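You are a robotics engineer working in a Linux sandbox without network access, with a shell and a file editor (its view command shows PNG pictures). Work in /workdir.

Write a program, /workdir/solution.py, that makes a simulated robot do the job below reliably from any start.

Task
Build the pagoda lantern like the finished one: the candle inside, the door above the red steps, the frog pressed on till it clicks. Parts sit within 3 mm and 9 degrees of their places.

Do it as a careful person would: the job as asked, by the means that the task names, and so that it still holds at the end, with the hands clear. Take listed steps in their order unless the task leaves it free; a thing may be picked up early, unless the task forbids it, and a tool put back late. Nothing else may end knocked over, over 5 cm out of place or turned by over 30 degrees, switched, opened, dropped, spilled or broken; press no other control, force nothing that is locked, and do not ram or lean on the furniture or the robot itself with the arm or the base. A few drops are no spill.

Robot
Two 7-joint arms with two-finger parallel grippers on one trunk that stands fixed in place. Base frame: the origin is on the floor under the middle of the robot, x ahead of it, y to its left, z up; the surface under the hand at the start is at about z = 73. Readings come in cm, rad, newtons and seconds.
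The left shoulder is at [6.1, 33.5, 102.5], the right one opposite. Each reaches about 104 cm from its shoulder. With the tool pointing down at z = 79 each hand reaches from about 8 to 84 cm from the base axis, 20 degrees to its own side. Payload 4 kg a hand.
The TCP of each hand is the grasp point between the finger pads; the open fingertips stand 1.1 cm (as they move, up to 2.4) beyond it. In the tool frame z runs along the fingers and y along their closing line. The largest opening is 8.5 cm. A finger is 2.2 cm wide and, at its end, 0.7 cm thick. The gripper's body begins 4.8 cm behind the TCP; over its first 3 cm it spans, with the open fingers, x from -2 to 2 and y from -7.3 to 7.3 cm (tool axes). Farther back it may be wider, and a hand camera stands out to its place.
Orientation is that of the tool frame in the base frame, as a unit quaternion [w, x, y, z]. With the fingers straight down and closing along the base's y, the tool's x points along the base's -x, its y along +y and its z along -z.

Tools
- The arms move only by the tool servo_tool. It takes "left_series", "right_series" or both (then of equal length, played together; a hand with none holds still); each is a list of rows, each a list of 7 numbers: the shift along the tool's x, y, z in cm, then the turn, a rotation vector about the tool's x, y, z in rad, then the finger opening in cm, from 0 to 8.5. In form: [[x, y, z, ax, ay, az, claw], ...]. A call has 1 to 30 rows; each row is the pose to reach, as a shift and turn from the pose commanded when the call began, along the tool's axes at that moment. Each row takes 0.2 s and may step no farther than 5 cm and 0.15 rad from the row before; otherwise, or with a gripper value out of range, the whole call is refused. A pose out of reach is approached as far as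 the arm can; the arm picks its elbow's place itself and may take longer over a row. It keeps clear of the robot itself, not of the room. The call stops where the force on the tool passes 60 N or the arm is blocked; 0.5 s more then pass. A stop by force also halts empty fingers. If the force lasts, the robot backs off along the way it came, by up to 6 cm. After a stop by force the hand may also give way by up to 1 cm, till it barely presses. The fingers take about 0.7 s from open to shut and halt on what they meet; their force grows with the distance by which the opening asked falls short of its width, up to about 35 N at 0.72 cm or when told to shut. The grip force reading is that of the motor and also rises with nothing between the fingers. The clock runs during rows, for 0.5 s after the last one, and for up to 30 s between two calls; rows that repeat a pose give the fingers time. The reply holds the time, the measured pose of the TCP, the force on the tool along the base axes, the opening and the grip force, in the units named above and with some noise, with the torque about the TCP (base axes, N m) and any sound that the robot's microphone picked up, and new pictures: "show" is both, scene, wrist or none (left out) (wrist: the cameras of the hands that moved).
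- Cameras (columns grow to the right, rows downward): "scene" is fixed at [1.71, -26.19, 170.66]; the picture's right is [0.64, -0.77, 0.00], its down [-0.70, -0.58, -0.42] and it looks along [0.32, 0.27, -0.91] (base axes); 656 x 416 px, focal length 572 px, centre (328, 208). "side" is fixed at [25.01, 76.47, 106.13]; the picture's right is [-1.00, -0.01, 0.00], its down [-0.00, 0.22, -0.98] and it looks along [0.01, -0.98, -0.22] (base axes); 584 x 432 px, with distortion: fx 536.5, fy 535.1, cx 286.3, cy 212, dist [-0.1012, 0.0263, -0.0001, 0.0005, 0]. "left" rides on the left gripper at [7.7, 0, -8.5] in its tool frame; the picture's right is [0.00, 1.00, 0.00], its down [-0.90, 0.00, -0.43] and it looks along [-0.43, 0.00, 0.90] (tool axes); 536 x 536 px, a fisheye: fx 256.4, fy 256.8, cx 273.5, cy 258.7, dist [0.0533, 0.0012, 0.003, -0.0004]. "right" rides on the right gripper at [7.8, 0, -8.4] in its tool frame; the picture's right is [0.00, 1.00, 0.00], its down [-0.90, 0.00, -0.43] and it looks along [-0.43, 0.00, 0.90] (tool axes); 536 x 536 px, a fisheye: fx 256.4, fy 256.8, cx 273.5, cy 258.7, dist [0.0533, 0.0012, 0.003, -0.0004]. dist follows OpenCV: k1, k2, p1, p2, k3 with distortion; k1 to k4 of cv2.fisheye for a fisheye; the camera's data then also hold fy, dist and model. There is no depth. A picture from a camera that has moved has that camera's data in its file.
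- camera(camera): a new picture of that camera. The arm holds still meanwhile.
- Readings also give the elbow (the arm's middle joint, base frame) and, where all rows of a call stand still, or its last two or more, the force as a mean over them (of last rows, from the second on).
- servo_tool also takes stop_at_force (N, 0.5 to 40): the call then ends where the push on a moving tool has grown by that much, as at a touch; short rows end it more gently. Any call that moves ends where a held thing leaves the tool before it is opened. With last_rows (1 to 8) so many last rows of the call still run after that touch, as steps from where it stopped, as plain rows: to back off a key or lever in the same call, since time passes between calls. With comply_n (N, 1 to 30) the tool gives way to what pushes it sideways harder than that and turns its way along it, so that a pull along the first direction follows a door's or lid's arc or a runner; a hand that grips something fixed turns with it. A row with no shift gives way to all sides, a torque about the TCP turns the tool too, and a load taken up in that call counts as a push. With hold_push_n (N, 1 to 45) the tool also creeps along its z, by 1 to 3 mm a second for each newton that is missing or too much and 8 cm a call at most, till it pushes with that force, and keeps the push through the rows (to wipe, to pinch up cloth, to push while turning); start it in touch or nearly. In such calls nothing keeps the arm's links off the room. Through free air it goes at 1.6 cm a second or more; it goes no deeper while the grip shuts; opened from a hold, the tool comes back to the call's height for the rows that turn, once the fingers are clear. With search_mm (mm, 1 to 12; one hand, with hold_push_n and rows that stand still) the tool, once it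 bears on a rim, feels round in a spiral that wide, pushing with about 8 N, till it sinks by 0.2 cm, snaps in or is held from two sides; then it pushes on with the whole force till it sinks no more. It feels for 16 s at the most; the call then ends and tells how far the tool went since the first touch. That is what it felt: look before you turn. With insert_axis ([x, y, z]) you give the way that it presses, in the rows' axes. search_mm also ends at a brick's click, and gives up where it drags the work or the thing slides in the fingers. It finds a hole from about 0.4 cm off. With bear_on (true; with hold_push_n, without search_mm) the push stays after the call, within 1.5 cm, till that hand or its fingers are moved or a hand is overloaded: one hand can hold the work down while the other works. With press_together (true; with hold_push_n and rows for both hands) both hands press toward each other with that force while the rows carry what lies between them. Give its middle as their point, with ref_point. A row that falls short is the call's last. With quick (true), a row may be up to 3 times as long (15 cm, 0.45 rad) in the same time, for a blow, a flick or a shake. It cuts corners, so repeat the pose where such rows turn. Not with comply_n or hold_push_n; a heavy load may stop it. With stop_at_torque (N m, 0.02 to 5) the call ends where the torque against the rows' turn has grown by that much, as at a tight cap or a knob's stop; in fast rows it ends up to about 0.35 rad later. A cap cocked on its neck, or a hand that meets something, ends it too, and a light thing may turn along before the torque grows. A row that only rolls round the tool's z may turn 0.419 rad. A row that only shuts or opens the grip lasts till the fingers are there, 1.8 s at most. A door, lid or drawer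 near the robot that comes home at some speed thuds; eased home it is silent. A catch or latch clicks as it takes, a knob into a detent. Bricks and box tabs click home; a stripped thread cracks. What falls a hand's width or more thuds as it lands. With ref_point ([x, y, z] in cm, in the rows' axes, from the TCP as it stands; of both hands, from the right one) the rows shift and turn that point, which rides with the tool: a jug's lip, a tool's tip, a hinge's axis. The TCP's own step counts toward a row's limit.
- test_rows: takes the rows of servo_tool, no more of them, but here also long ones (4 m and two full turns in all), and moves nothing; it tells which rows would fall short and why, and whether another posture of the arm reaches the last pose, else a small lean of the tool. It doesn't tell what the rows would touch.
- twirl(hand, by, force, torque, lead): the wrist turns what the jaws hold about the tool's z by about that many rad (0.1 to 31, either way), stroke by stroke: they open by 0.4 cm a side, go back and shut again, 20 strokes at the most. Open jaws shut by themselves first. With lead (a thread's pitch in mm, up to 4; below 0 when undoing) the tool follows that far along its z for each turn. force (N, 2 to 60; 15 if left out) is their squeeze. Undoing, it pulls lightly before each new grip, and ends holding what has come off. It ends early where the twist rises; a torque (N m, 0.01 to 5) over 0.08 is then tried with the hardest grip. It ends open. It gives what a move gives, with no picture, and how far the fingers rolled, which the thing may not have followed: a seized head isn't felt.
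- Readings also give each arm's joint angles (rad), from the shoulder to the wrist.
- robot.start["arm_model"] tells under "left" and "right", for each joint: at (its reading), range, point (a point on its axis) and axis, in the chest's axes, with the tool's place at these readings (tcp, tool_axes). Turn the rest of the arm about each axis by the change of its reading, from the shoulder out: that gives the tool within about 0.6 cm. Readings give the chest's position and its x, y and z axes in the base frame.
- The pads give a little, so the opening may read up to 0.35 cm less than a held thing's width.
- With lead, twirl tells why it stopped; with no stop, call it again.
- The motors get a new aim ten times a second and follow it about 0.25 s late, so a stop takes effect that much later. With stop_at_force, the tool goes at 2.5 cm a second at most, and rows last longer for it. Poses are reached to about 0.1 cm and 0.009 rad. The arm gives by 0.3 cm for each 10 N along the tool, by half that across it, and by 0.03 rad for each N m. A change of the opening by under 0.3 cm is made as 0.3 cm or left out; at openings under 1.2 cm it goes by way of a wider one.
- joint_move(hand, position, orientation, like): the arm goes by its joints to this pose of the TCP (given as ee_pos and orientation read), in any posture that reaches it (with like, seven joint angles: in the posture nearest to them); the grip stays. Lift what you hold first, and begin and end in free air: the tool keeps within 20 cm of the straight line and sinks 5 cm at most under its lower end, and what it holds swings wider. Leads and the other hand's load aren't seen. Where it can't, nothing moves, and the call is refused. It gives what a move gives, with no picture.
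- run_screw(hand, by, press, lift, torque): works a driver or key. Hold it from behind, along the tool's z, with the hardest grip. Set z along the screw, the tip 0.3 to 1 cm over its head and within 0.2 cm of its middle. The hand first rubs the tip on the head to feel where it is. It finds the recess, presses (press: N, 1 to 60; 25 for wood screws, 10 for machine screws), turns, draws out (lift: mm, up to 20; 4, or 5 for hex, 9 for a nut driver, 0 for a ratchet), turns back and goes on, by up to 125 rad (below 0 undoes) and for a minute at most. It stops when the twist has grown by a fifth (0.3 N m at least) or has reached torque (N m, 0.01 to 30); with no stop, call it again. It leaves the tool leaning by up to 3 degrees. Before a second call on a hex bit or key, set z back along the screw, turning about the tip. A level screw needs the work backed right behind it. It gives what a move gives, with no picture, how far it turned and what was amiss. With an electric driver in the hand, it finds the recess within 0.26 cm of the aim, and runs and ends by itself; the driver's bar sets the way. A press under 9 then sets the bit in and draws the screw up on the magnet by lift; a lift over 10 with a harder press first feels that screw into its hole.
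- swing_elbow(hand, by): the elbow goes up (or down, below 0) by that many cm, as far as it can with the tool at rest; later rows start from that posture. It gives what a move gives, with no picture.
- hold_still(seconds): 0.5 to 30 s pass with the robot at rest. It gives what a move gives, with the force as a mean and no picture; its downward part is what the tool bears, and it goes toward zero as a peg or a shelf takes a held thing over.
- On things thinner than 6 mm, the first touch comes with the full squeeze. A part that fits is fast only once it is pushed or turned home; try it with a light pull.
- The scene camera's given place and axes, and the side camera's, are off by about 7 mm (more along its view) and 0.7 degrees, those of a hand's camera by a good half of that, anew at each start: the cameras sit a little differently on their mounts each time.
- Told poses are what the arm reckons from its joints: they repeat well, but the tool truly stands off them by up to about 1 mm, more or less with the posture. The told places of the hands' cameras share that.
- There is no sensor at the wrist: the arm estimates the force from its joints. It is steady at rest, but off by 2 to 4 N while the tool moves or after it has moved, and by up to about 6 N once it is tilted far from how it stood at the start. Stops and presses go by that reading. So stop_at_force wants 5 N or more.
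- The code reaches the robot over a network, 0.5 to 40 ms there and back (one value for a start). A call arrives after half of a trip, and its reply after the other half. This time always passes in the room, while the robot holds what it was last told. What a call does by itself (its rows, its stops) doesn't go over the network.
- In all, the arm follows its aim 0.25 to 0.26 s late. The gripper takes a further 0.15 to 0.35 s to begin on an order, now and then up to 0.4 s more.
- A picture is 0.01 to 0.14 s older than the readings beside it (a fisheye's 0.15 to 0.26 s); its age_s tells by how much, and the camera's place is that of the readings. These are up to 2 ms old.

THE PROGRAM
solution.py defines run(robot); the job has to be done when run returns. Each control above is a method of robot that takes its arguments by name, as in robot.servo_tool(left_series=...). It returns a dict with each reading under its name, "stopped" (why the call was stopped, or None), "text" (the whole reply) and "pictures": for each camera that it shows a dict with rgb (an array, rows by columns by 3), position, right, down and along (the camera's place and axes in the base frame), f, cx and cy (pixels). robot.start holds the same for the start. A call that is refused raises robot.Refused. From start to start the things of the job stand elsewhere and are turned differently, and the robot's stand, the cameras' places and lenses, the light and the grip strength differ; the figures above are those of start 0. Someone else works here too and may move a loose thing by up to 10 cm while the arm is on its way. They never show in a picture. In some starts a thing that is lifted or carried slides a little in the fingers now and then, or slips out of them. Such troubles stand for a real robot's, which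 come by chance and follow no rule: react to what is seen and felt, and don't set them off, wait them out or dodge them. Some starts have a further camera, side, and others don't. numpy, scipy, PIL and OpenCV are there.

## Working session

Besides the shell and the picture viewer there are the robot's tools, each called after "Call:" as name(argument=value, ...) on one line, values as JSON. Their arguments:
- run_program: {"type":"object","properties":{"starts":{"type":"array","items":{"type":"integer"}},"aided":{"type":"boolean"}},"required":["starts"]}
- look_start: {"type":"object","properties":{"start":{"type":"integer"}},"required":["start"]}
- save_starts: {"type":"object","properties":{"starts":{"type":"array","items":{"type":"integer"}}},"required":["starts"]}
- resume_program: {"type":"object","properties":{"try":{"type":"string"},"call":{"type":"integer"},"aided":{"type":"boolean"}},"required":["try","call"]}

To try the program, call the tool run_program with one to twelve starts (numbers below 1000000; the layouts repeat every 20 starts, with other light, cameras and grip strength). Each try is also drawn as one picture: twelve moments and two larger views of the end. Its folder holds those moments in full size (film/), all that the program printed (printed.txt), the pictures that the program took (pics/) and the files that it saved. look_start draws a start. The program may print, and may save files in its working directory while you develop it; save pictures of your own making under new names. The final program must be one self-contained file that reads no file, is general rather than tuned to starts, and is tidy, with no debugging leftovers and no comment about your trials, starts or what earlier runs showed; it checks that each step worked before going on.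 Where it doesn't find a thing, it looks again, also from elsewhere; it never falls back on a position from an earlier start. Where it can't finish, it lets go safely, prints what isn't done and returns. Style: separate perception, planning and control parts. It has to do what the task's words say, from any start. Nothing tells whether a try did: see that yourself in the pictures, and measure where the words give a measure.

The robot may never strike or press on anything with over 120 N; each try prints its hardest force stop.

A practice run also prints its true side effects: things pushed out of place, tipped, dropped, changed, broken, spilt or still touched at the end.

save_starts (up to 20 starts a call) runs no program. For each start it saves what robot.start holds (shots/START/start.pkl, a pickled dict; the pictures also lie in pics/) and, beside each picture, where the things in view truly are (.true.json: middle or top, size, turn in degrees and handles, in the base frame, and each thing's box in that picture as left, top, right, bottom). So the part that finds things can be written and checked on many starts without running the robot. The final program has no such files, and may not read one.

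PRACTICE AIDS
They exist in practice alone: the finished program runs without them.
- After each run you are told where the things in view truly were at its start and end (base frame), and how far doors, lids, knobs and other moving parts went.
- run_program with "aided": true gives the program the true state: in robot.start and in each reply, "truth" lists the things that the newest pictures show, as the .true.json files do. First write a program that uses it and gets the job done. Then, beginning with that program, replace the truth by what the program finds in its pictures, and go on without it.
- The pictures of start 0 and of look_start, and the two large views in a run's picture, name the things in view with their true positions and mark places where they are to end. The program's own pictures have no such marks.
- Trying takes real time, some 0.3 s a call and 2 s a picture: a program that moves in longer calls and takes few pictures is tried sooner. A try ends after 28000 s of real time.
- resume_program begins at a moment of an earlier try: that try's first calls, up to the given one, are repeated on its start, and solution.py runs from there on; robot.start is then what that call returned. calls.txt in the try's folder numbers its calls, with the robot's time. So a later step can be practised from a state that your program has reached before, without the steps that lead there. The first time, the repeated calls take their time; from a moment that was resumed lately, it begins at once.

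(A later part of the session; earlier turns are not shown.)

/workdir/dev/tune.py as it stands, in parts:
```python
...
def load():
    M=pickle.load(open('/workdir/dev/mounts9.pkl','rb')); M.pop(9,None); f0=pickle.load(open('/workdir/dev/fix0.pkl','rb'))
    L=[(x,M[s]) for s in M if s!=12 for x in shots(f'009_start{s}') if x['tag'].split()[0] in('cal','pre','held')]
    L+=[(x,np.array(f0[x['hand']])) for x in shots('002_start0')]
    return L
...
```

```bash
cd /workdir; cat src/d_world.py; cat src/e_plan.py
```

```text
# ---------------------------------------------------------------------------------- perception: the scene

ON_TABLE = np.array([1, 1, 0, 0, 0, 0.2])
CONVINCING = 0.35           # the agreement from which a part counts as seen


class Scene:
    """What is known of the table and the things on it. The tower is the plinth and what is built on it."""

    def __init__(self):
        self.table = self.sample = self.tower = None
        self.built = 1
        self.loose = {}
        self.clutter = np.zeros((0, 3))

    def things(self, without=None):
        """Shapes and poses of all known things but one loose part."""
        fixed = [(lantern(len(KINDS)), self.sample), (lantern(self.built), self.tower)]
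        loose = [(kind.shape, place) for kind, place in self.loose.items() if kind is not without]
        return [(shape, place) for shape, place in fixed if place is not None] + loose

    def missing(self):
        return [PLINTH] * (self.tower is None) + [kind for kind in KINDS[self.built:] if kind not in self.loose]

    def seat_of(self, kind):
        return self.tower @ pose(UP * kind.level)

    def survey(self, views):
        """Finds everything anew in pictures that together cover the table."""
        self.table = find_table(views) or self.table
        if self.table is None:
            return
        evidence = Evidence(views, self.table)
        self.sample = self._find_stack(evidence, len(KINDS))
        self.tower = self._find_stack(evidence, self.built)
        self.loose = {}
        self.find_loose(evidence)
        self._find_clutter(evidence)

    def _find_stack(self, evidence, count):
        shape = lantern(count)
        place, _ = fit(shape, evidence.search(shape, np.eye(4), QUARTER)[1], evidence, ON_TABLE, (4, 3))
        place = face_steps(place, evidence)
        if evidence.agreement(shape, place)[0] < CONVINCING:
            return None
        evidence.claim(shape, place)
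        return place

    def find_loose(self, evidence):
        """Looks for the missing parts in what is unexplained, the large ones first."""
        for kind in sorted(set(self.missing()) - {PLINTH}, key=lambda each: -each.shape.radius):
            score, place = evidence.search(kind.shape, np.eye(4), kind.outline_turn)
            place, _ = fit(kind.shape, place, evidence, ON_TABLE * [1, 1, 1, 1, 1, not kind.round], (4, 3))
            agreed, seen = evidence.agreement(kind.shape, place)
            if agreed > CONVINCING and seen > 0.25:
                self.loose[kind] = place
                evidence.claim(kind.shape, place)

    def _find_clutter(self, evidence):
        """Marks where the table is covered by something else, such as a tray or a cloth."""
        places = grid(*(np.arange(low + 1, high - 1, 0.5) for low, high in zip(self.table.low, self.table.high)), TABLE)
        covered = bare = 0
        for view, free in zip(evidence.views, evidence.free):
            pixels = view.project(places)
            wood = view.sample(cv2.blur(view.chances[[WOOD, DARK]].sum(0), (3, 3)), pixels) > 0.3
            seen = view.sample(free.astype(np.float32), pixels) > 0.9
            covered, bare = covered + (seen & ~wood), bare + (seen & wood)
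        self.clutter = places[ndimage.binary_opening((covered > 0) & (bare == 0), iterations=1)]

    def refine(self, kind, views):
        """Brings a loose part's pose up to date from near by. False where it isn't there any more."""
        evidence = Evidence(views, self.table, self.things(without=kind))
        _, place = evidence.climb(kind.shape, self.loose[kind], 0.4, 0 if kind.round else 0.15)
        place, _ = fit(kind.shape, place, evidence, ON_TABLE * [1, 1, 1, 1, 1, not kind.round])
        agreed, seen = evidence.agreement(kind.shape, place)
        if agreed < CONVINCING or seen < 0.4:
            return False
        self.loose[kind] = place
        return True

    def refine_tower(self, view, in_front=()):
        """Brings the tower's pose up to date from near by. False where it isn't there any more."""
        shape = lantern(self.built)
        others = [thing for thing in self.things() if thing[0] is not shape]
        evidence = Evidence([view], self.table, [*others, *in_front])
        place, _ = fit(shape, self.tower, evidence, np.array([0.4, 0.4, 0.1, 0, 0, 0.03]))
        if evidence.agreement(shape, place)[0] < CONVINCING:
            return False
        self.tower = upright([*place[:2, 3], TABLE], yaw_of(place))
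        return True

    def gone(self, view):
        """The loose parts whose places this view shows without them."""
        absent = []
        for kind, place in self.loose.items():
            if np.linalg.norm(place[:3, 3] - view.eye) < 45:
                agreed, seen = Evidence([view], self.table, self.things(without=kind)).agreement(kind.shape, place)
                if seen > 0.7 and agreed < -0.2:
                    absent.append(kind)
        return absent


def locate_held(kind, hold, view, table):
    """The held part's pose in the tool frame, which was hold; and how well the picture agrees with it."""
    evidence, expected = Evidence([view], table), view.tool @ hold
    slack = np.array([0.12, 0.12, 0.5, 0.01, 0.01, 0 if kind.round else 0.02])
    fits = [fit(kind.shape, expected @ pose(UP * slide), evidence, slack, (6, 4, 3), expected) for slide in (0, -0.35, -0.7, 0.35)]
    place = max(fits, key=lambda entry: entry[1] * (1.15 if entry is fits[0] else 1))[0]
    if kind is FROG:
        place = face_frog(place, evidence, 0.3)
    return np.linalg.inv(view.tool) @ place, evidence.agreement(kind.shape, place)[0]
# ---------------------------------------------------------------------------------- planning
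# A stance is a pose of the tool with its closing line level: x, y, z, yaw and pitch. At yaw 0 the
# camera is on the robot's side of the hand; a pitch below 0 points the fingers away from the camera.

HIGH = TABLE + 37           # the hand clears a finished lantern at this height
LOOK = 6.0                  # the hand looks at a part from this far above the grip
ARRIVE = 4.0                # a part comes in this far above its seat


def tool_pose(stance):
    return pose(stance[:3], turn(UP * stance[3]) @ np.diag([-1.0, 1, -1]) @ turn([0, stance[4], 0]))


def stance_of(tool, near_yaw=0.0):
    yaw = np.arctan2(-tool[0, 1], tool[1, 1])
    return np.array([*tool[:3, 3], near_yaw + wrap(yaw - near_yaw), np.arctan2(tool[2, 0], -tool[2, 2])])


def raised(stance, by):
    return stance + [0, 0, by, 0, 0]


def resample(stances, step, swing):
    """The same path in even steps of at most that length and angle."""
    stances = np.asarray(stances, float)
    moves = np.diff(stances, axis=0)
    effort = np.maximum(np.linalg.norm(moves[:, :3], axis=1) / step, np.linalg.norm(moves[:, 3:], axis=1) / swing)
    along = np.r_[0, np.cumsum(effort + 1e-9)]
    marks = np.linspace(0, along[-1], int(np.ceil(along[-1])) + 1)
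    return np.column_stack([np.interp(marks, along, column) for column in stances.T])


class Kinematics:
    """Foresees the joint angles of one arm, which follows a path with the least joint motion."""
    MARGINS = np.array([0.15, 0.15, 0.15, 0.15, 0.15, 0.1, 0.25])
    POSTURES = np.array([[-0.15, 0.53, -0.8, 1.34, 0.37, 1.42, 0], [0.25, 0.4, 0, 1.5, 0, 1.3, 0], [0.6, 0.5, 0.8, 1.45, -0.4, 1.4, 0]])

    def __init__(self, model, chest):
        self.reference, self.limits = np.array(model['at']), np.array(model['range'])
        self.points, self.axes = apply(chest, np.array(model['point'])), unit(np.array(model['axis']) @ chest[:3, :3].T)
        self.tool = chest @ pose(model['tcp'], Rotation.from_matrix(np.array(model['tool_axes']).T).as_matrix())
        self.shoulder, self.wrist = self.points[1], apply(np.linalg.inv(self.tool), self.points[5])

    def forward(self, joints):
        """The tool's pose, and each joint's place and axis."""
        motion, points, axes = np.eye(4), [], []
        for point, axis, angle in zip(self.points, self.axes, joints - self.reference):
            points.append(apply(motion, point))
            axes.append(motion[:3, :3] @ axis)
            rotation = cv2.Rodrigues(axis * angle)[0]
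            motion = motion @ pose(point - rotation @ point, rotation)
        return motion @ self.tool, np.array(points), np.array(axes)

    def solve(self, joints, target, rounds):
        for _ in range(rounds):
            tool, points, axes = self.forward(joints)
            gap = np.r_[(target - tool)[:3, 3] / 100, turn_vector(target @ np.linalg.inv(tool))]
            jacobian = np.vstack([np.cross(axes, tool[:3, 3] - points).T / 100, axes.T])
            step = jacobian.T @ np.linalg.solve(jacobian @ jacobian.T + 1e-4 * np.eye(6), gap)
            joints = joints + step / max(1, np.abs(step).max() / 0.5)
        return joints

    def bearing(self, position):
        return np.arctan2(position[1] - self.shoulder[1], position[0] - self.shoulder[0])

    def reaches(self, stance):
        return 28 < np.linalg.norm(apply(tool_pose(stance), self.wrist) - self.shoulder) < 71.5

    def postures(self, stance):
        """Joint angles for a stance with the elbow out, up and in."""
        for seed in self.POSTURES:
            yaw = stance_of(self.forward(seed)[0])[3]
            joints = self.solve(seed, tool_pose([*stance[:3], yaw, stance[4]]), 8)
            joints[6] = wrap(joints[6] + np.sign(self.forward(joints)[2][6, 2]) * (stance[3] - yaw))
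            yield self.solve(joints, tool_pose(stance), 4)

    def trace(self, joints, stances):
        """The joint angles at the path's end; None where it nears a limit or brings the elbow low."""
        low = np.minimum(self.limits[:, 0] + self.MARGINS, joints - 0.02)
        high = np.maximum(self.limits[:, 1] - self.MARGINS, joints + 0.02)
        for stance in resample(stances, 4, 0.25)[1:]:
            before, joints = joints, self.solve(joints, tool_pose(stance), 2)
            tool, points, _ = self.forward(joints)
            if (np.any((joints < low) | (joints > high)) or np.abs(joints - before).max() > 0.6 or joints[5] < 0.15
                    or np.linalg.norm(tool[:3, 3] - stance[:3]) > 0.5 or points[3, 2] < TABLE + 36):
                return None
        return joints


@cache
def hand_points(opening):
    """Points all over the gripper, its camera and the wrist, in the tool frame."""
    tip, gap = fingertip(opening), opening / 2
    parts = [box((-2, 2), (-4.3, 4.3), (-4.8, -10)), box((-5.3, -3), (-2, 2), (-8.2, -12.5)),
             box((3, 10.1), (-1.3, 1.3), (-8.3, -11.8)), box((0, 8.1), (-4.6, 4.6), (-13.8, -16.5)),
             block(-16, -10, 3.9, 3.9), block(-36, -16, 4.8, 4.8)]
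    links = [np.vstack([box((-1.5, 1.5), (side * gap, side * (gap + 3.3)), (tip - 4.1,)),
                        box((-2, 2), (0, side * (5.4 + 0.3 * gap)), (-6.5, -9.5))]) for side in (-1, 1)]
    fingers = [np.vstack([box((-1.1, 1.1), (side * gap, side * (gap + 0.75)), (tip,)),
                          box((-1.3, 1.3), (side * gap, side * (gap + 1.5)), (tip - 3.9,))]) for side in (-1, 1)]
    return np.vstack([outer_points(Shape([(DARK, points) for points in group], spacing))
                      for group, spacing in ((parts, 4.0), (links, 2.0), (fingers, 1.2))])


def outer_points(shape, step=1.2):
    """A thin cloud of points on a shape's edges and faces."""
    along = np.concatenate([np.linspace(*edge, 2 + int(np.linalg.norm(edge[1] - edge[0]) / step)) for edge in shape.edges])
    points = np.vstack([shape.corners, along, shape.skin[0]])
    return points[np.unique(np.round(points / (0.55 * max(shape.spacing, step))), axis=0, return_index=True)[1]]


@cache
def part_points(kind):
    return outer_points(kind.shape)


class Ground:
    """A height map of the table, the things on it and the wall, grown by a margin."""
    CELL, CORNER, SIZE = 0.25, np.array([0.0, -80.0]), (440, 640)

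    def __init__(self, scene, without, margin):
        self.heights = np.full(self.SIZE, TABLE, np.float32)
        self.heights[self.cells(scene.clutter)] = TABLE + 3
        for shape, place in scene.things(without):
            for _, points in shape.pieces:
                points, mask = apply(place, points), np.zeros(self.SIZE, np.uint8)
                cv2.fillConvexPoly(mask, cv2.convexHull(np.column_stack(self.cells(points)[::-1]).astype(np.int32)), 1)
                if place is scene.sample:
                    mask = cv2.dilate(mask, np.ones((5, 5)))
                self.heights[mask > 0] = np.maximum(self.heights[mask > 0], points[:, 2].max())
        size = 2 * round(margin / self.CELL) + 1
        self.heights = cv2.dilate(self.heights, cv2.getStructuringElement(cv2.MORPH_ELLIPSE, (size, size)))
        self.heights[int((scene.table.high[0] - self.CORNER[0]) / self.CELL):] = np.inf

    def cells(self, points):
        index = np.rint((points[..., :2] - self.CORNER) / self.CELL).astype(int)
        return index[..., 0].clip(0, self.SIZE[0] - 1), index[..., 1].clip(0, self.SIZE[1] - 1)

    def lowest(self, body, stance):
        """How low the TCP may go at a stance before these points of the tool frame touch."""
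        points = apply(tool_pose([*stance[:2], 0, *stance[3:]]), body)
        return (self.heights[self.cells(points)] - points[:, 2]).max()


def route(ground, body, start, goal, clearance, vias):
    """A path from start to goal that stays low but clear: its legs up, across and down. None where there's none."""
    options = [[start, goal]] + [[start, [*via, 0, *start[3:]], [*via, 0, *goal[3:]], goal] for via in vias]
    best, least = None, np.inf
    for corners in options:
        path = resample(np.array(corners) * [1, 1, 0, 1, 1], 1.2, 0.12)
        if 8 * len(path) > least:
            continue
        needed = np.array([ground.lowest(body, stance) for stance in path]) + clearance
        needed[[0, -1]] = np.maximum(needed[[0, -1]], [start[2], goal[2]])
        steps = np.arange(len(path))
        path[:, 2] = (needed - 2.0 * np.maximum(np.abs(steps[:, None] - steps) - 1, 0)).max(1)
        cost = (path[:, 2] - TABLE + 2).sum()
        if cost < least and path[:, 2].max() < HIGH + 5:
            best, least = [np.array([start, path[0]]), path, np.array([path[-1], goal])], cost
    return best


@dataclass
class Trip:
    """The way of an empty hand to a stance; posture and home are set where the arm has to re-form first."""
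    legs: list
    joints: np.ndarray
    posture: np.ndarray = None
    home: np.ndarray = None


@dataclass
class Transfer:
    """How a part is taken and where it goes."""
    arm: 'Arm'
    trip: Trip
    grasp: np.ndarray       # the tool's pose in the part's frame
    opening: float
    target: np.ndarray      # the part's pose at the end
    sweep: float            # the yaw through which the hand turns with it


def grasp_pose(kind, side, pitch, height):
    """The tool's pose in a part's frame, with the lowest corner of the shut fingertips at that height."""
    depth = 0.3 if kind in (LARGE_ROOF, SMALL_ROOF) else 0.7
    middle = tool_pose([0, 0, height + depth * np.cos(pitch) + 1.1 * abs(np.sin(pitch)), side, pitch])
    return middle @ pose(UP * (depth - fingertip(kind.width)))


class Planner:
    """Finds collision-free ways for the hands in the scene as it is known now."""

    def __init__(self, scene, moving=None):
        self.scene, self.kind = scene, moving
        self.near, self.around = Ground(scene, moving, 0.25), Ground(scene, moving, 1.0)
        self.everything = Ground(scene, None, 1.0)

    def vias(self, start, goal):
        low, high = self.scene.table.low, self.scene.table.high
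        middle = (start[:2] + goal[:2]) / 2
        spots = [middle + offset for offset in ((0, 0), (-8, 0), (-16, 0), (0, -10), (0, 10))]
        spots += [end[:2] + offset for end in (start, goal) for offset in ((-12, 0), (-8, -12), (-8, 12))]
        return np.clip(spots, low + 8, high - 12)

    def trips(self, arm, goal):
        """Ways for an empty hand to a stance, the simplest first."""
        body, start = hand_points(8.5), arm.stance()
        clearance = min(7.5, goal[2] - self.everything.lowest(body, goal))
        direct = start[3] + wrap(goal[3] - start[3])
        starts = [(None, start, yaw) for yaw in (direct, direct - 2 * np.pi * np.sign(direct - start[3]))]
        yaw = goal[3] + arm.model.bearing(arm.home) - arm.model.bearing(goal)
        homes = [np.array([*arm.home, yaw + extra, 0]) for extra in (-0.8 * arm.side, 0.8 * arm.side)]
        postures = ((joints, home, goal[3]) for home in homes for joints in arm.model.postures(home))
        for posture, begin, yaw in itertools.chain(starts, postures):
            end = np.array([*goal[:3], yaw, goal[4]])
            legs = route(self.everything, body, begin, end, max(clearance, 4), self.vias(begin, end))
            if legs and (posture is None or abs(posture[6]) < 2.8):
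                joints = arm.model.trace(arm.joints() if posture is None else posture, np.vstack(legs))
                if joints is not None:
                    yield Trip(legs, joints, posture, begin)

    def visit(self, arm, goal):
        """A way to a stance from which to look; None where there's none."""
        if arm.model.reaches(goal) and self.everything.lowest(hand_points(8.5), goal) < goal[2] - 1.5:
            return next(self.trips(arm, goal), None)
        return None

    def carry(self, hold, start, goal):
        """The legs of a way for the hand with the moving part in it."""
        body = np.vstack([hand_points(self.kind.width), apply(hold, part_points(self.kind))])
        return route(self.around, body, start, goal, 1.8, self.vias(start, goal))

    def opening_for(self, stance):
        """The widest opening with which the fingers fit round the part at this stance; None where none does."""
        for spare in (1.8, 1.3, 0.9):
            opening = round(self.kind.width + spare, 2)
            if self.near.lowest(hand_points(opening), stance) < stance[2] - 0.1:
                return opening
        return None

    def grasps(self):
        """Clear grasps of the moving part: cost, the tool's pose in its frame, the stance and the opening."""
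        kind, place = self.kind, self.scene.loose[self.kind]
        steepest = 25 if kind in (LARGE_ROOF, SMALL_ROOF, FROG) else 40
        for side in np.arange(12 if kind.round else 4) * (np.pi / 6 if kind.round else QUARTER):
            for pitch in np.radians([0, -8, 8, -16, 16, -24, 24, -32, 32, -40]):
                grasp = grasp_pose(kind, side, pitch, kind.grip)
                stance = stance_of(place @ grasp)
                if abs(pitch) <= np.radians(steepest) and (opening := self.opening_for(stance)):
                    yield 12 * abs(pitch) + 3 * max(pitch, 0) + 3 * (kind.width + 1.8 - opening), grasp, stance, opening

    def transfer(self, arms, targets, arrive, shunned):
        """The best way to bring the moving part to one of the targets, given as (cost, pose); None where there's none.

        arms holds (cost, arm); shunned lists the (arm, stance) of grasps that have failed.
        """
        options, released = [], hand_points(round(self.kind.width + 1.2, 2))
        for grasp_cost, grasp, stance, opening in self.grasps():
            takers = [(cost, arm) for cost, arm in arms if arm.model.reaches(stance) and arm.model.reaches(raised(stance, LOOK))]
            for target_cost, target in targets if takers else ():
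                drop = stance_of(target @ grasp, stance[3])
                if self.near.lowest(released, drop) > drop[2] + 1.2:
                    continue
                for arm_cost, arm in takers:
                    if arm.model.reaches(drop) and arm.model.reaches(raised(drop, LOOK)):
                        failed = sum(arm is other and abs(wrap(stance[3] - tried[3])) < 0.4 for other, tried in shunned)
                        cost = grasp_cost + target_cost + arm_cost + 4 * failed + 0.3 * abs(wrap(stance[3] - arm.model.bearing(stance) - 0.6 * arm.side))
                        sweep = drop[3] - stance[3]
                        for each in (sweep, sweep - 2 * np.pi * np.sign(sweep)):
                            options.append((cost + 1.2 * abs(each), arm, grasp, stance, opening, target, each))
        for _, arm, grasp, stance, opening, target, sweep in sorted(options, key=lambda option: option[0])[:60]:
            drop = stance_of(target @ grasp, stance[3] + sweep)
            legs = self.carry(np.linalg.inv(grasp), stance, raised(drop, arrive))
            for trip in self.trips(arm, raised(stance, LOOK)) if legs else ():
                if arm.model.trace(trip.joints, np.vstack([raised(stance, LOOK), *legs, drop, raised(drop, LOOK)])) is not None:
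                    return Transfer(arm, trip, grasp, opening, target, sweep)
        return None

    def seats(self):
        """The poses in which the moving part may sit on the tower."""
        step = self.kind.symmetry or np.pi / 6
        return [(0, self.scene.seat_of(self.kind) @ upright((0, 0, 0), yaw)) for yaw in np.arange(0, 2 * np.pi - 0.01, step)]

    def free_spots(self, near):
        """Places on the table with room for the moving part and the hand round it, as (cost, position)."""
        room = ndimage.distance_transform_edt(self.near.heights <= TABLE) * Ground.CELL
        table = self.scene.table
        spots = grid(*(np.arange(low + 7, high - 9, 1.5) for low, high in zip(table.low, table.high)), TABLE).reshape(-1, 3)
        spare = room[self.near.cells(spots)] - np.linalg.norm(self.kind.shape.corners[:, :2], axis=1).max()
        costs = 0.12 * np.linalg.norm(spots[:, :2] - near[:2], axis=1) - np.minimum(spare, 5)
        costs += 0.5 * np.maximum(0, 18 - np.linalg.norm(spots - self.scene.sample[:3, 3], axis=1))
        costs[spare < 1] = np.inf
        chosen = []
        while len(chosen) < 5 and np.isfinite(costs.min()):
            chosen.append((costs.min(), spots[costs.argmin()]))
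            costs[np.linalg.norm(spots - chosen[-1][1], axis=1) < 7] = np.inf
        return chosen
```

```bash
cd /workdir; cat solution.py; cat dev/base.py; cat dev/data.py; cat dev/plantest.py; cat dev/draw.py; cat dev/mont.py; cat lst.py
```

```text
import sys; sys.path.insert(0,'/workdir/dev')
from base import *
def ext(w): return 1.1+np.sqrt(5.75**2-(w/2-.55)**2)-4.4
P=[('lantern column',4.2,1.5),('lantern floor',5.8,.4),('red candle',3.1,1.0),('lantern chamber',5.4,2.0),('large lantern roof',4.0,2.45),('upper lantern storey',3.2,.6),('small lantern roof',2.8,2.15),('frog finial',3.4,.2)]
def run(robot):
    d=Dev(robot); h='right'; rad=np.radians
    rng=np.random.default_rng(int(robot.start['pictures']['left']['rgb'].sum()))
    T={t['name']:t for t in robot.start['truth']}
    def upd():
        for t in d.last['truth']: T[t['name']]=t
    d.move('left',[*d.pose('left')[0][:2],110],down(0))
    d.move('left',[30,50,110],down(rad(60)))
    d.move('right',[*d.pose('right')[0][:2],110],down(0))
    def survey(tag):
        for x,y,yaw in ((42,-24,0),(42,-4,0),(40,16,0)):
            d.move(h,[x,y,108],down(rad(yaw),rad(-15))); d.shot(h,tag); upd()
    survey('survey')
    S=T['finished pagoda lantern']['centre']; c=[S[0]-21,min(T['lantern plinth']['centre'][1],S[1]-14)]
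    d.move(h,[*c,108],down(0))
    for y,p,z in ((0,20,86),(0,-20,88),(-90,0,86),(-180,0,86),(-90,0,92)):
        d.move(h,[*c,z],down(rad(y),rad(p))); d.shot(h,'cal')
    d.move(h,[*c,107],down(rad(-30)))
    mode=rng.integers(3)
    for name,w,tip in P:
        upd(); t=T[name]; c=t['centre']
        if c[0]>S[0]-3 or np.hypot(c[0]-6,c[1]+33.5)>63 or np.hypot(c[0]-6,c[1]+33.5)<27 or np.hypot(c[0]-S[0],c[1]-S[1])<15 or t['tilt']>3: continue
        y=(t['yaw']+60)%90-60
        d.move(h,[c[0],c[1],107],down(rad(y)),grip=min(8.5,w+2))
        z=73+tip+ext(w)
        d.move(h,[c[0],c[1],z+6],down(rad(y))); d.shot(h,'pre '+name)
        d.move(h,[c[0],c[1],z+1],down(rad(y)))
        d.move(h,[c[0],c[1],z],down(rad(y)),stop_at_force=6)
        d.last=robot.servo_tool(right_series=[[0,0,0,0,0,0,w-.8]]); d.open[h]=w-.8
        d.move(h,[c[0],c[1],z+6],down(rad(y))); d.shot(h,'held '+name)
        if mode<2 and 'roof' not in name: H,pit=3.,rng.uniform(48,62)
        else: H,pit=rng.choice([10,18,26]),rng.uniform(0,6)
        d.move(h,[c[0],c[1],z+H],down(rad(y),rad(pit))) if pit<10 else (d.move(h,[c[0],c[1],z+12],down(rad(y),rad(-40))),d.move(h,[c[0],c[1],z+5],down(rad(y),rad(-50)),stop_at_force=6))
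        d.last=robot.servo_tool(right_series=[[0,0,0,0,0,0,8.5]]*6); d.open[h]=8.5; heard=d.last.get('heard')
        d.move(h,[c[0],c[1],max(z+H,90)]); d.move(h,[c[0],c[1],max(z+H,90)],down(rad(y))); upd(); t=T[name]
        print(name[-12:],H,round(pit),heard,'->',np.round(np.array(t['centre'])-c,1),'tilt',t['tilt'],'top',t['foot_top_z'])
        c=t['centre']
        if t['tilt']>5 and c[0]<S[0]-3 and c[2]>73 and np.hypot(c[0]-S[0],c[1]-S[1])>15:
            for yy in (0,-60): d.move(h,[c[0],c[1],84],down(rad(yy))); d.shot(h,'tipped '+name)
        d.move(h,[*d.pose(h)[0][:2],107])
    survey('survey2')
    d.save()
import numpy as np, pickle, time
from scipy.spatial.transform import Rotation as Rot
DOWN=np.diag([-1.,1,-1])
def rz(a): return Rot.from_rotvec([0,0,a]).as_matrix()
def down(yaw,pitch=0.): return rz(yaw)@DOWN@Rot.from_rotvec([0,pitch,0]).as_matrix()
class Dev:
    def __init__(s,robot):
        s.r=robot; s.last=robot.start; s.open={'left':8.5,'right':8.5}; s.shots=[]
    def pose(s,h):
        q=s.last[h+'_orientation']; return np.array(s.last[h+'_ee_pos'],float),Rot.from_quat([*q[1:],q[0]]).as_matrix()
    def yaw(s,h):
        R=s.pose(h)[1]; return np.arctan2(-R[0,1],R[1,1])
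    def move(s,h,p,R=None,grip=None,step=4.,show=None,**kw):
        if grip is not None: s.open[h]=grip
        while True:
            p0,R0=s.pose(h)
            d=R0.T@(np.array(p)-p0); rv=Rot.from_matrix(R0.T@(R if R is not None else R0)).as_rotvec()
            n=int(max(1,np.ceil(np.linalg.norm(d)/step),np.ceil(np.linalg.norm(rv)/.14)))
            rows=[[*map(float,d*k/n),*map(float,rv*k/n),s.open[h]] for k in range(1,min(n,28)+1)]
            rows+=[rows[-1]]*2
            s.last=s.r.servo_tool(**{h+'_series':rows},**kw)
            if s.last['stopped'] and 'as was asked' not in s.last['stopped']: print('STOPPED',s.last['stopped'][:90])
            if n<=28 or s.last['stopped']: break
        e=s.pose(h)[0]-p
        if np.linalg.norm(e)>.6 and not s.last['stopped']: print('short',h,p,e)
        return s.last
    def shot(s,h,tag=''):
        r=s.r.camera(camera=h)
        pic=r['pictures'][h]
        s.shots.append(dict(hand=h,tag=tag,pic=pic,pose=s.pose(h),truth=r.get('truth'),q=s.last[h+'_joint angles'],w=s.last[h+'_grip_width']))
        return r
    def save(s,name='shots.pkl'):
        pickle.dump(s.shots,open(name,'wb'))
import pickle,glob,json,numpy as np
NAMES={'lantern plinth':0,'lantern column':1,'lantern floor':2,'red candle':3,'lantern chamber':4,'large lantern roof':5,'upper lantern storey':6,'small lantern roof':7,'frog finial':8}
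def shots(run): return pickle.load(open(f'/workdir/runs/{run}/shots.pkl','rb'))
def truepose(t):
    a=np.radians(t['yaw']-90); T=np.eye(4); T[:2,:2]=[[np.cos(a),-np.sin(a)],[np.sin(a),np.cos(a)]]; T[:3,3]=[*t['centre'][:2],t['foot_top_z'][0]]; return T
def toolpose(x):
    T=np.eye(4); T[:3,3],T[:3,:3]=x['pose']; return T
import sys; sys.path.insert(0,'/workdir/dev'); sys.path.insert(0,'/workdir')
from lantern import *; from data import *; import time
np.set_printoptions(precision=1,suppress=True,linewidth=200)
class FakeArm:
    def __init__(s,name,st):
        s.name=name; s.side=1 if name=='left' else -1
        s.model=Kinematics(st['arm_model'][name],pose(st['chest position'],np.array(st['chest axes']).T)); s.home=np.array([38,25*s.side,HIGH])
        s.s=np.array([30,50*s.side,HIGH,1.2*s.side,0]); s.q=next(s.model.postures(s.s))
    def stance(s): return s.s
    def joints(s): return s.q
def scene_of(n):
    al={t['name']:t for f in glob.glob(f'/workdir/shots/{n}/pics/*.true.json') for t in json.load(open(f))['things']}; sam=al['finished pagoda lantern']
    sc=Scene(); c=np.array(sam['centre'][:2]); sc.table=Table(c+[-37.7,-46.5],c+[6.3,55]); sc.sample=truepose(sam); sc.tower=truepose(al['lantern plinth'])
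    sc.loose={KINDS[i]:truepose(al[n]) for n,i in NAMES.items() if i}
    sc.clutter=grid(c[0]-17.7+np.arange(-10,10,.5),c[1]+27.5+np.arange(-10,10,.5),TABLE).reshape(-1,3)
    return sc
if __name__=='__main__':
  print(len(hand_points(8.5)),[len(part_points(k)) for k in KINDS])
  for n in map(int,sys.argv[1:]):
    st=pickle.load(open(f'/workdir/shots/{n}/start.pkl','rb')); sc=scene_of(n); arms=[FakeArm(h,st) for h in('right','left')]; out=[]; t=time.time()
    for k in KINDS[1:]:
        p=Planner(sc,k); T=p.transfer([(0,arms[0]),(5,arms[1])],p.seats(),ARRIVE,[])
        if T is None: out.append('  NONE(%d)     '%len(list(p.grasps())))
        else:
            g=T.trip.legs[-1][-1]-[0,0,LOOK,0,0]; d=stance_of(T.target@T.grasp,g[3]+T.sweep); legs=p.carry(np.linalg.inv(T.grasp),g,raised(d,ARRIVE))
            T.arm.q=T.arm.model.trace(T.trip.joints,np.vstack([*legs,raised(d,LOOK)])); T.arm.s=raised(d,LOOK)
            out.append('%s%s%4d%4d%5d %.1f'%(T.arm.name[0],' ' if T.trip.posture is None else '*',np.degrees(wrap(g[3])),np.degrees(g[4]),np.degrees(T.sweep),T.opening-k.width))
        del sc.loose[k]; sc.built+=1
    print('%2d'%n,'|'.join(out),round(time.time()-t),flush=True)
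from lantern import *
def overlay(view,items,centre=None,half=90,zoom=3):
    if centre is None: centre=apply(items[0][1],items[0][0].centre)
    c=np.round(view.project(np.array(centre,float))).astype(int)
    M=np.array([[zoom,0,-(c[0]-half)*zoom],[0,zoom,-(c[1]-half)*zoom]],np.float32)
    im=cv2.warpAffine(view.rgb,M,(int(2*half*zoom),)*2,flags=cv2.INTER_CUBIC)
    im=np.clip(im*(105/view.wood[1]),0,255).astype(np.uint8)
    for it in items:
        sh,P=it[:2]; col=it[2] if len(it)>2 else (0,255,255)
        pts,_,_=outline(sh,P,view)
        for u in view.project(apply(P,pts)):
            u=(u-c+half)*zoom; cv2.circle(im,(int(round(u[0])),int(round(u[1]))),1,col,-1)
    return im
import numpy as np, cv2
def montage(ims,cols,name,labels=None):
    h=max(i.shape[0] for i in ims); w=max(i.shape[1] for i in ims)
    rows=-(-len(ims)//cols); W=np.zeros((rows*h,cols*w,3),np.uint8)
    for k,i in enumerate(ims):
        i=np.ascontiguousarray(i if i.ndim==3 else np.dstack([i]*3)).copy()
        if labels: cv2.putText(i,str(labels[k]),(3,14),0,.5,(255,255,0),1)
        W[k//cols*h:k//cols*h+i.shape[0],k%cols*w:k%cols*w+i.shape[1]]=i
    cv2.imwrite(name,W[...,::-1])
import json,glob,pickle,os
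import numpy as np
names=['lantern plinth','lantern column','lantern floor','red candle','lantern chamber','large lantern roof','upper lantern storey','small lantern roof','frog finial','finished pagoda lantern']
print([n[-8:] for n in names])
for s in range(20):
    th={}
    for f in glob.glob(f'shots/{s}/pics/*.true.json'):
        for t in json.load(open(f))['things']: th[t['name']]=t
    print('%2d'%s,' | '.join('%4.0f %4.0f %4.0f'%(*th[n]['centre'][:2],th[n]['yaw']) if n in th else '      ?       ' for n in names), set(t['tilt'] for t in th.values()), set(t['foot_top_z'][0] for t in th.values()), set(th)-set(names))
```

View /workdir/start0/pics/000_scene.png

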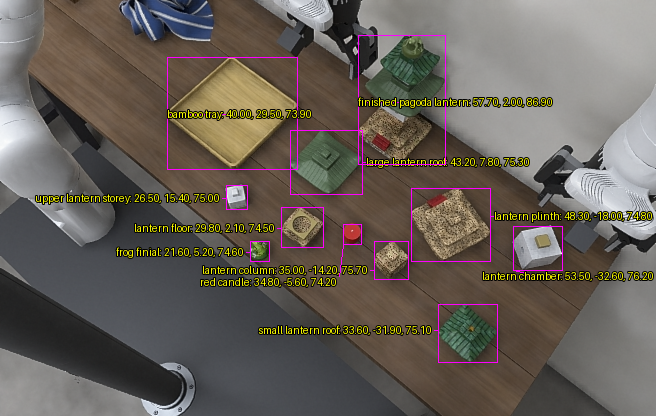

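```bash
cd /workdir; ls runs/006_start44 | head; head -c 2500 runs/006_start44/calls.txt; echo; tail -n 30 runs/006_start44/printed.txt | cut -c1-260; python lst.py | cut -c1-190
```

```text
calls.txt
film
film.png
pics
printed.txt
shots.pkl
solution.py
1 1.6 s servo_tool
2 4.7 s servo_tool
3 6.2 s servo_tool
4 8.7 s servo_tool
5 10.8 s servo_tool
6 10.8 s camera
7 12.1 s servo_tool
8 13.4 s servo_tool
9 15.2 s servo_tool
10 15.2 s camera
11 16.6 s servo_tool
12 19.1 s servo_tool
13 19.1 s camera
14 20.4 s servo_tool
15 20.4 s camera
16 21.5 s servo_tool
17 22.6 s servo_tool
18 24.6 s servo_tool
19 25.7 s servo_tool
20 26.8 s servo_tool
21 28.8 s servo_tool
22 29.9 s servo_tool
23 31.1 s servo_tool
24 34.0 s servo_tool
25 35.1 s servo_tool
26 36.2 s servo_tool
27 38.1 s servo_tool
28 39.3 s servo_tool
29 40.4 s servo_tool
30 42.3 s servo_tool
31 43.4 s servo_tool
32 44.5 s servo_tool
33 46.5 s servo_tool
34 47.6 s servo_tool
35 48.7 s servo_tool
36 50.8 s servo_tool
37 51.9 s servo_tool
38 53.0 s servo_tool
39 55.8 s servo_tool
40 57.0 s servo_tool
41 58.1 s servo_tool
42 60.8 s servo_tool
43 60.9 s camera
44 62.2 s servo_tool
45 63.5 s servo_tool
46 63.5 s camera
47 65.6 s servo_tool
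48 68.3 s servo_tool
49 70.4 s servo_tool
50 70.4 s camera
51 71.8 s servo_tool
52 73.1 s servo_tool
53 75.0 s servo_tool
54 75.0 s camera
55 76.7 s servo_tool
56 79.4 s servo_tool
57 79.4 s camera
58 80.8 s servo_tool
59 80.8 s camera
60 81.9 s servo_tool
61 83.0 s servo_tool
62 84.9 s servo_tool
63 86.0 s servo_tool
64 87.1 s servo_tool
65 89.4 s servo_tool
66 90.5 s servo_tool
67 91.6 s servo_tool
68 94.5 s servo_tool
69 95.6 s servo_tool
70 96.7 s servo_tool
71 98.6 s servo_tool
72 99.7 s servo_tool
73 100.8 s servo_tool
74 102.8 s servo_tool
75 103.9 s servo_tool
76 105.0 s servo_tool
77 107.2 s servo_tool
78 108.3 s servo_tool
79 109.5 s servo_tool
80 112.3 s servo_tool
81 113.4 s servo_tool
82 114.5 s servo_tool
83 117.3 s servo_tool
84 118.4 s servo_tool
85 119.5 s servo_tool
86 122.5 s servo_tool
87 122.5 s camera
88 123.6 s servo_tool
89 124.9 s servo_tool
90 124.9 s camera
91 126.8 s servo_tool
92 129.4 s servo_tool
93 131.5 s servo_tool
94 131.5 s camera
95 132.8 s servo_tool
96 134.1 s servo_tool
97 135.9 s servo_tool
98 135.9 s camera
99 137.6 s servo_tool
100 139.9 s servo_tool
101 140.0 s camera
102 141.3 s servo_tool
103 141.3 s camera
104 142.4 s servo_tool
105 143.5 s servo_tool
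106 145.5 s servo_tool
107 146.6 s servo_tool
108 147.7 s servo_tool
109 149.8 s servo_tool
110 150.9 s servo_tool
111 152.0 s servo_tool
112 153.9 s servo_tool
113 155.0 s servo_tool
114 156.1 s servo_tool
115 157.9 s servo_tool
116 159.0 s servo_tool
117 160.1 s servo_tool
118 162.1 s servo_tool
119 163.2 s servo_tool
120 164.3 s
  off -0.3 dz -0.11 [0.6, 0.7, 0.9] True ([55.9, -3.0, 93.3], 2.0, 0, [91.2, 95.4]) ([56.0, -3.0, 90.0], 2.0, 0, [87.7, 92.4])
  off -0.2 dz -0.11 [-0.6, 1.0, 0.9] True ([56.0, -3.0, 93.3], 2.0, 0, [91.2, 95.4]) ([56.0, -3.0, 90.0], 2.0, 0, [87.7, 92.4])
  off 0.45 dz 0.99 [-0.8, -0.4, -0.5] True ([56.6, -3.0, 94.4], 2.0, 0, [92.3, 96.5]) ([56.1, -3.0, 90.0], 2.0, 0, [87.7, 92.3])
  off 0.3 dz -0.08 [-1.2, -0.4, 0.9] True ([56.3, -3.0, 93.3], 2.0, 0, [91.3, 95.4]) ([56.3, -3.0, 90.0], 2.0, 1, [87.7, 92.4])
  off 0.2 dz -0.12 [0.4, 1.6, 0.4] True ([56.3, -3.0, 93.3], 2.0, 0, [91.2, 95.4]) ([56.2, -3.0, 90.0], 2.0, 0, [87.7, 92.3])
  off 0.1 dz -0.13 [-0.6, 0.6, -0.4] True ([56.2, -3.0, 93.3], 2.0, 0, [91.2, 95.3]) ([56.2, -3.0, 90.0], 2.0, 0, [87.7, 92.3])
  off -0.1 dz -0.12 [1.0, 1.6, -0.1] True ([56.1, -3.0, 93.3], 2.0, 0, [91.2, 95.4]) ([56.2, -3.0, 90.0], 2.0, 0, [87.7, 92.4])
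  off 0 dz -0.11 [-1.6, 1.3, 0.0] True ([56.1, -3.0, 93.3], 2.0, 0, [91.2, 95.4]) ([56.1, -3.0, 90.0], 2.0, 0, [87.7, 92.3])
  placed ([56.1, -3.0, 93.3], 2.0, 0, [91.2, 95.3])
small lantern roof grip 2.8 42.3 0.06317311675481108
  off -0.45 dz 1.01 [-2.2, 0.7, 0.0] True ([55.7, -3.0, 97.4], -88.0, 0, [95.3, 99.6]) ([56.1, -3.0, 93.3], 2.0, 0, [91.2, 95.3])
  off -0.3 dz -0.10 [0.1, 1.1, -1.1] True ([55.9, -3.0, 96.4], -88.0, 0, [94.2, 98.5]) ([56.0, -3.0, 93.3], 2.0, 0, [91.2, 95.4])
  off -0.2 dz -0.10 [-1.4, -1.0, -1.4] True ([56.0, -3.0, 96.4], -88.0, 0, [94.2, 98.5]) ([56.0, -3.0, 93.3], 2.0, 0, [91.2, 95.3])
  off 0.45 dz 1.01 [-0.1, 0.5, 1.0] True ([56.6, -3.0, 97.4], -88.0, 0, [95.3, 99.6]) ([56.2, -3.0, 93.3], 2.0, 0, [91.2, 95.3])
  off 0.3 dz -0.06 [-3.0, 0.0, 0.4] True ([56.4, -2.9, 96.4], -89.0, 0, [94.3, 98.5]) ([56.4, -3.0, 93.3], 2.0, 1, [91.2, 95.4])
  off 0.2 dz -0.07 [-2.4, 0.8, 0.1] True ([56.2, -3.0, 96.3], -88.0, 0, [94.2, 98.5]) ([56.2, -3.0, 93.3], 2.0, 0, [91.2, 95.3])
  off 0.1 dz -0.07 [-0.6, 0.1, 0.7] True ([56.2, -3.0, 96.4], -88.0, 0, [94.2, 98.5]) ([56.2, -3.0, 93.3], 2.0, 0, [91.2, 95.3])
  off -0.1 dz -0.06 [-1.2, 0.8, 0.1] True ([56.0, -3.0, 96.3], -88.0, 0, [94.2, 98.5]) ([56.1, -3.0, 93.3], 2.0, 0, [91.2, 95.3])
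  off 0 dz -0.08 [-2.1, 1.7, 1.3] True ([56.2, -3.0, 96.4], -88.0, 0, [94.2, 98.5]) ([56.2, -3.0, 93.3], 2.0, 0, [91.2, 95.3])
  placed ([56.2, -3.0, 96.3], -88.0, 0, [94.2, 98.5])
frog finial grip 3.36 42.1 -0.03382640840131046
  off -0.3 dz 0.84 [-2.1, 2.6, 1.0] True ([55.8, -2.9, 100.1], 2.0, 0, [98.4, 101.7]) ([56.2, -3.0, 96.3], -88.0, 0, [94.2, 98.5])
  off 0.3 dz 0.02 [-1.6, 1.5, 0.2] True ([56.4, -3.0, 99.2], 2.0, 0, [97.6, 100.9]) ([56.3, -3.0, 96.4], -88.0, 1, [94.2, 98.5])
  off 0 dz -0.01 [-0.2, 0.7, 0.0] True ([56.2, -3.0, 99.2], 2.0, 0, [97.6, 100.9]) ([56.2, -3.0, 96.3], -88.0, 0, [94.2, 98.5])
10 -0.013826408401314438 [0.1, 0.5, 0.4] stopped in row 9 (right hand): the force on the tool changed by as much as was asked; the commanded pose now lies on the row's line, as far along as the tool got ([56.2, -3.0, 99.2], 2.0, 0, [97.6, 100.9]) {'t': 481.2}
20 -0.13382640840131899 [-1.1, 0.8, 19.5] None ([56.2, -3.0, 99.1], 2.0, 0, [97.5, 100.7]) {'t': 484.7, 'heard': 'snap'}
30 -1.0838264084013218 [-1.6, 0.2, 25.7] None ([56.2, -2.9, 99.1], 2.0, 0, [97.5, 100.7]) {'t': 488.2}
40 -1.653826408401315 [-4.0, -2.1, 41.1] None ([56.3, -2.8, 99.1], 2.0, 0, [97.5, 100.7]) {'t': 491.7}
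short right [ 56.2         -3.         106.13382641] [-0.06       -0.16       -2.86382641]
  placed ([56.3, -2.9, 99.1], 2.0, 0, [97.5, 100.7])
['n plinth', 'n column', 'rn floor', 'd candle', ' chamber', 'ern roof', 'n storey', 'ern roof', 'g finial', ' lantern']
 0   48  -18  159 |   35  -14 -100 |   30    2 -177 |   35   -6 -150 |   54  -33  142 |   43    8  -89 |   26   15  145 |   34  -32  -95 |   22    5 -178 |   58    2  -90 {0} {73.0} {'bamboo
 1   64   -4  -18 |   43   -1 -105 |   37   10 -132 |   36  -29  -27 |   39  -13    5 |   51   15  -89 |   37   18 -103 |   48  -21  -80 |   42   23  -95 |   68   12  -90 {0} {73.0} {'bamboo
 2   58   -4  -35 |   52    9  -62 |   40   -9  149 |   29   12   99 |   41    0   15 |   43   24  -95 |   31   26  -16 |   50  -19  -89 |   63  -18  -85 |   63   17  -90 {0} {73.0} {'bamboo
 3   42   -9  -55 |   61   -3  124 |   47    6 -126 |   66  -28  115 |   31  -26   85 |   48   20  -68 |   30   -1   49 |   44  -23  -82 |   36   25 -177 |   63   12  -90 {0} {73.0} {'bamboo
 4   56   -3    2 |   49  -19  118 |   35   -1   21 |   38  -28   96 |   62  -19 -132 |   49   16  -79 |   36    9   -9 |   52  -29  -84 |   39  -21  136 |   63   12  -90 {0} {73.0} {'bamboo
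 5   55    6   28 |   39   12 -108 |   25   22 -140 |   26  -20  118 |   32  -12 -148 |   44   23 -101 |   26    2 -139 |   54  -16 -124 |   36    2   35 |   58   22  -90 {0} {73.0} {'bamboo
 6   52  -11   14 |   36  -16  -53 |   40   -5   83 |   30   -8 -162 |   27  -22   -7 |   37   11  -97 |   25   14 -119 |   38  -26  -72 |   24   -3    7 |   58   12  -90 {0} {73.0} {'bamboo
 7   56   -4  -41 |   68  -12   78 |   41   12  117 |   40  -12  -51 |   38   -4  -35 |   54   14  -96 |   63   23   30 |   48  -28  -93 |   37  -22   61 |   68   12  -90 {0} {73.0} {'bamboo
 8   64    3  -14 |   44    1  177 |   50    9  -78 |   55  -10   74 |   48  -10   69 |   59   25  -99 |   40   26   32 |   54  -22  -73 |   44   17 -105 |   73   17  -90 {0} {73.0} {'bamboo
 9   60  -17  104 |   70  -30  119 |   43   -5  -94 |   34   -2 -156 |   40  -35 -166 |   52    7  -97 |   36   18  152 |   50  -32 -109 |   39  -15 -140 |   68    7  -90 {0} {73.0} {'bamboo
10   63   -8  -30 |   50    6 -114 |   48   16 -163 |   40   -9  -31 |   56  -23  178 |   60   12  -86 |   48   -8 -104 |   57  -32 -110 |   46  -23   65 |   73    7  -90 {0} {73.0} {'bamboo
11   58   -3  -26 |   44  -12   99 |   40   -3   21 |   33   10  -50 |   37  -26  -79 |   50   14 -119 |   54   30 -138 |   61  -19  -66 |   39   18 -106 |   68   17  -90 {0} {73.0} {'bamboo
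12   52   -1  -98 |   34   14  -89 |   36  -12  170 |   52   11  -92 |   39   -1  155 |   54   29  -95 |   38   26  140 |   46  -18  -73 |   48   18  -90 |   68   22  -90 {0} {73.0} {'bamboo
13   66  -23  180 |   49  -18   70 |   39   -3   82 |   40  -16   -7 |   37  -30 -157 |   51    4  -69 |   58   -9  -85 |   49  -35 -111 |   39   11 -130 |   68    2  -90 {0} {73.0} {'bamboo
14   57   -1  132 |   32   -0  137 |   30   25  -68 |   29  -14  118 |   37  -15   76 |   46   20  -69 |   44   -4  170 |   58  -22 -116 |   41    7  168 |   63   17  -90 {0} {73.0} {'bamboo
15   59  -16  110 |   46  -33 -180 |   40    8  136 |   53  -28   31 |   36  -39  -82 |   52    2  -71 |   46  -16  128 |   60  -37  -91 |   36  -14 -127 |   68    2  -90 {0} {73.0} {'bamboo
16   70   -9    5 |   68  -23   25 |   39   14 -116 |   55   -7  147 |   53  -16 -137 |   58    6  -62 |   44    3  -94 |   56  -30  -76 |   38  -10 -144 |   73    7  -90 {0} {73.0} {'bamboo
17   52   -5 -129 |   31  -28  145 |   32   14 -143 |   32  -20    1 |   38   -8   28 |   48   15  -72 |   38    3   20 |   47  -26 -104 |   60  -18  -42 |   63   12  -90 {0} {73.0} {'bamboo
18   59  -18  -14 |   64   -4 -114 |   36   16  -34 |   47   -6  -28 |   48  -32  113 |   53    6  -70 |   48  -15  108 |   63  -31  -81 |   41  -23  114 |   68    7  -90 {0} {73.0} set()
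19   56  -15  -11 |   38  -23  -71 |   26    0  -16 |   26  -18  166 |   36   -2  -34 |   42   10 -100 |   29   14  103 |   41  -33  -98 |   25   22  -28 |   58    7  -90 {0} {73.0} {'bamboo
```

```bash
cd /workdir; python - <<'P'
import pickle
st=pickle.load(open('shots/0/start.pkl','rb'))
for k,v in st.items():
    if k=='pictures': print({c:{kk:(vv if kk!='rgb' else vv.shape) for kk,vv in p.items()} for c,p in v.items()}['right'])
    else: print(k, str(v)[:900])
P
ls runs/007_start4 runs/005_start4; cat runs/007_start4/printed.txt | cut -c1-250 | head -40
```

```text
stopped None
text t: 0.0
left_ee_pos: [45.16, 8.59, 103.21]
left_orientation: [0.0, 0.0, 1.0, 0.0]
left_ft_force: [0.0, 0.0, 0.0]
left_torque: [0.0, 0.0, 0.0]
left_grip_width: 8.53
left_grip_force: 0.1
left_joint angles: [0.246, 0.424, -0.473, 1.415, 0.192, 1.349, 2.416]
left_elbow: [22.61, 29.4, 141.0]
right_ee_pos: [43.43, -32.68, 106.63]
right_orientation: [0.0, 0.0, 1.0, 0.0]
right_ft_force: [0.0, 0.0, 0.0]
right_torque: [0.0, 0.0, 0.0]
right_grip_width: 8.53
right_grip_force: 0.1
right_joint angles: [-0.93, 0.625, -1.613, 1.592, 0.625, 1.578, 2.456]
right_elbow: [19.48, -53.01, 136.98]
chest position: [-0.0, 0.01, 102.47]
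chest axes: [[1.0, 0.0004, 0.0], [-0.0004, 1.0, 0.0], [0.0, 0.0, 1.0]]
t 0.0
left_ee_pos [45.16, 8.59, 103.21]
left_orientation [0.0, 0.0, 1.0, 0.0]
left_ft_force [0.0, 0.0, 0.0]
left_torque [0.0, 0.0, 0.0]
left_grip_width 8.53
left_grip_force 0.1
left_joint angles [0.246, 0.424, -0.473, 1.415, 0.192, 1.349, 2.416]
left_elbow [22.61, 29.4, 141.0]
right_ee_pos [43.43, -32.68, 106.63]
right_orientation [0.0, 0.0, 1.0, 0.0]
right_ft_force [0.0, 0.0, 0.0]
right_torque [0.0, 0.0, 0.0]
right_grip_width 8.53
right_grip_force 0.1
right_joint angles [-0.93, 0.625, -1.613, 1.592, 0.625, 1.578, 2.456]
right_elbow [19.48, -53.01, 136.98]
chest position [-0.0, 0.01, 102.47]
chest axes [[1.0, 0.0004, 0.0], [-0.0004, 1.0, 0.0], [0.0, 0.0, 1.0]]
{'position': array([ 35.62, -32.68, 115.05]), 'right': array([ 6.e-04,  1.e+00, -7.e-04]), 'down': array([ 9.030e-01, -3.000e-04,  4.296e-01]), 'along': array([ 4.296e-01, -9.000e-04, -9.030e-01]), 'f': 256.4, 'cx': 273.5, 'cy': 258.7, 'fy': 256.8, 'dist': array([ 0.0533,  0.0012,  0.003 , -0.0004]), 'model': 'fisheye', 'age_s': 0.221, 'rgb': (536, 536, 3)}
arm_model {'left': {'at': [0.24696, 0.42342, -0.47229, 1.41476, 0.19268, 1.34931, 2.41571], 'range': [[-3.05433, 3.05433], [-2.19911, 2.19911], [-3.05433, 3.05433], [0.03491, 2.53073], [-3.05433, 3.05433], [-2.04204, 2.04204], [-3.05433, 3.05433]], 'point': [[6.0, 33.0, -12.84], [6.13, 33.52, 0.0], [14.67, 32.03, 19.18], [22.66, 29.43, 38.48], [37.47, 15.45, 34.02], [45.19, 8.58, 31.69], [45.17, 8.57, 14.94]], 'axis': [[0.0, 0.0, -1.0], [0.2444, 0.9697, 0.0], [0.3984, -0.1004, 0.9117], [0.6198, 0.7622, -0.1869], [0.7298, -0.6474, -0.2198], [0.6636, 0.7481, -0.0002], [-0.0003, 0.0, -1.0]], 'slides': [False, False, False, False, False, False, False], 'tcp': [45.17, 8.57, 0.74], 'tool_axes': [[-1.0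, -0.0003, 0.0003], [-0.0003, 1.0, 0.0], [-0.0003, 0.0, -1.0]]}, 'right': {'at': [-0.93009, 0.62535, -1.61286, 1.59122, 0.62518, 1.57865, 2.45481], 'range': [[-3.05433, 3.05433], [-2.19911, 2.19911], [-3.05
runs/005_start4:
calls.txt
film
film.png
pics
printed.txt
solution.py

runs/007_start4:
calls.txt
film
film.png
ik.pkl
pics
printed.txt
shots.pkl
solution.py
drift [ 0.     0.     0.002 -0.002  0.     0.001  0.   ]
swing [1.0, 0.483, 0.079, 1.337, -0.033, 1.323, -1.85] [1.0, 0.482, 0.079, 1.337, -0.033, 1.323, -1.85] [17.0, -16.81, 139.71] [17.0, -16.81, 139.71] t: 53.6
left_ee_pos: [30.16, 52.03, 111.95]
left_orientation: [-0.003, -0.499, 0.866, 0.0]
left_ft_f
drift [0.    0.    0.    0.    0.    0.    0.002]
swing [0.182, 0.391, -0.492, 1.85, 0.218, 0.951, -0.824] [0.398, 0.353, -0.199, 1.859, 0.08, 0.935, -0.684] [21.61, 30.7, 141.5] [19.5, 27.9, 142.01] t: 173.3
left_ee_pos: [39.55, 12.16, 92.5]
left_orientation: [0.003, 1.0, 0.026, 0.0]
left_ft_force:
```

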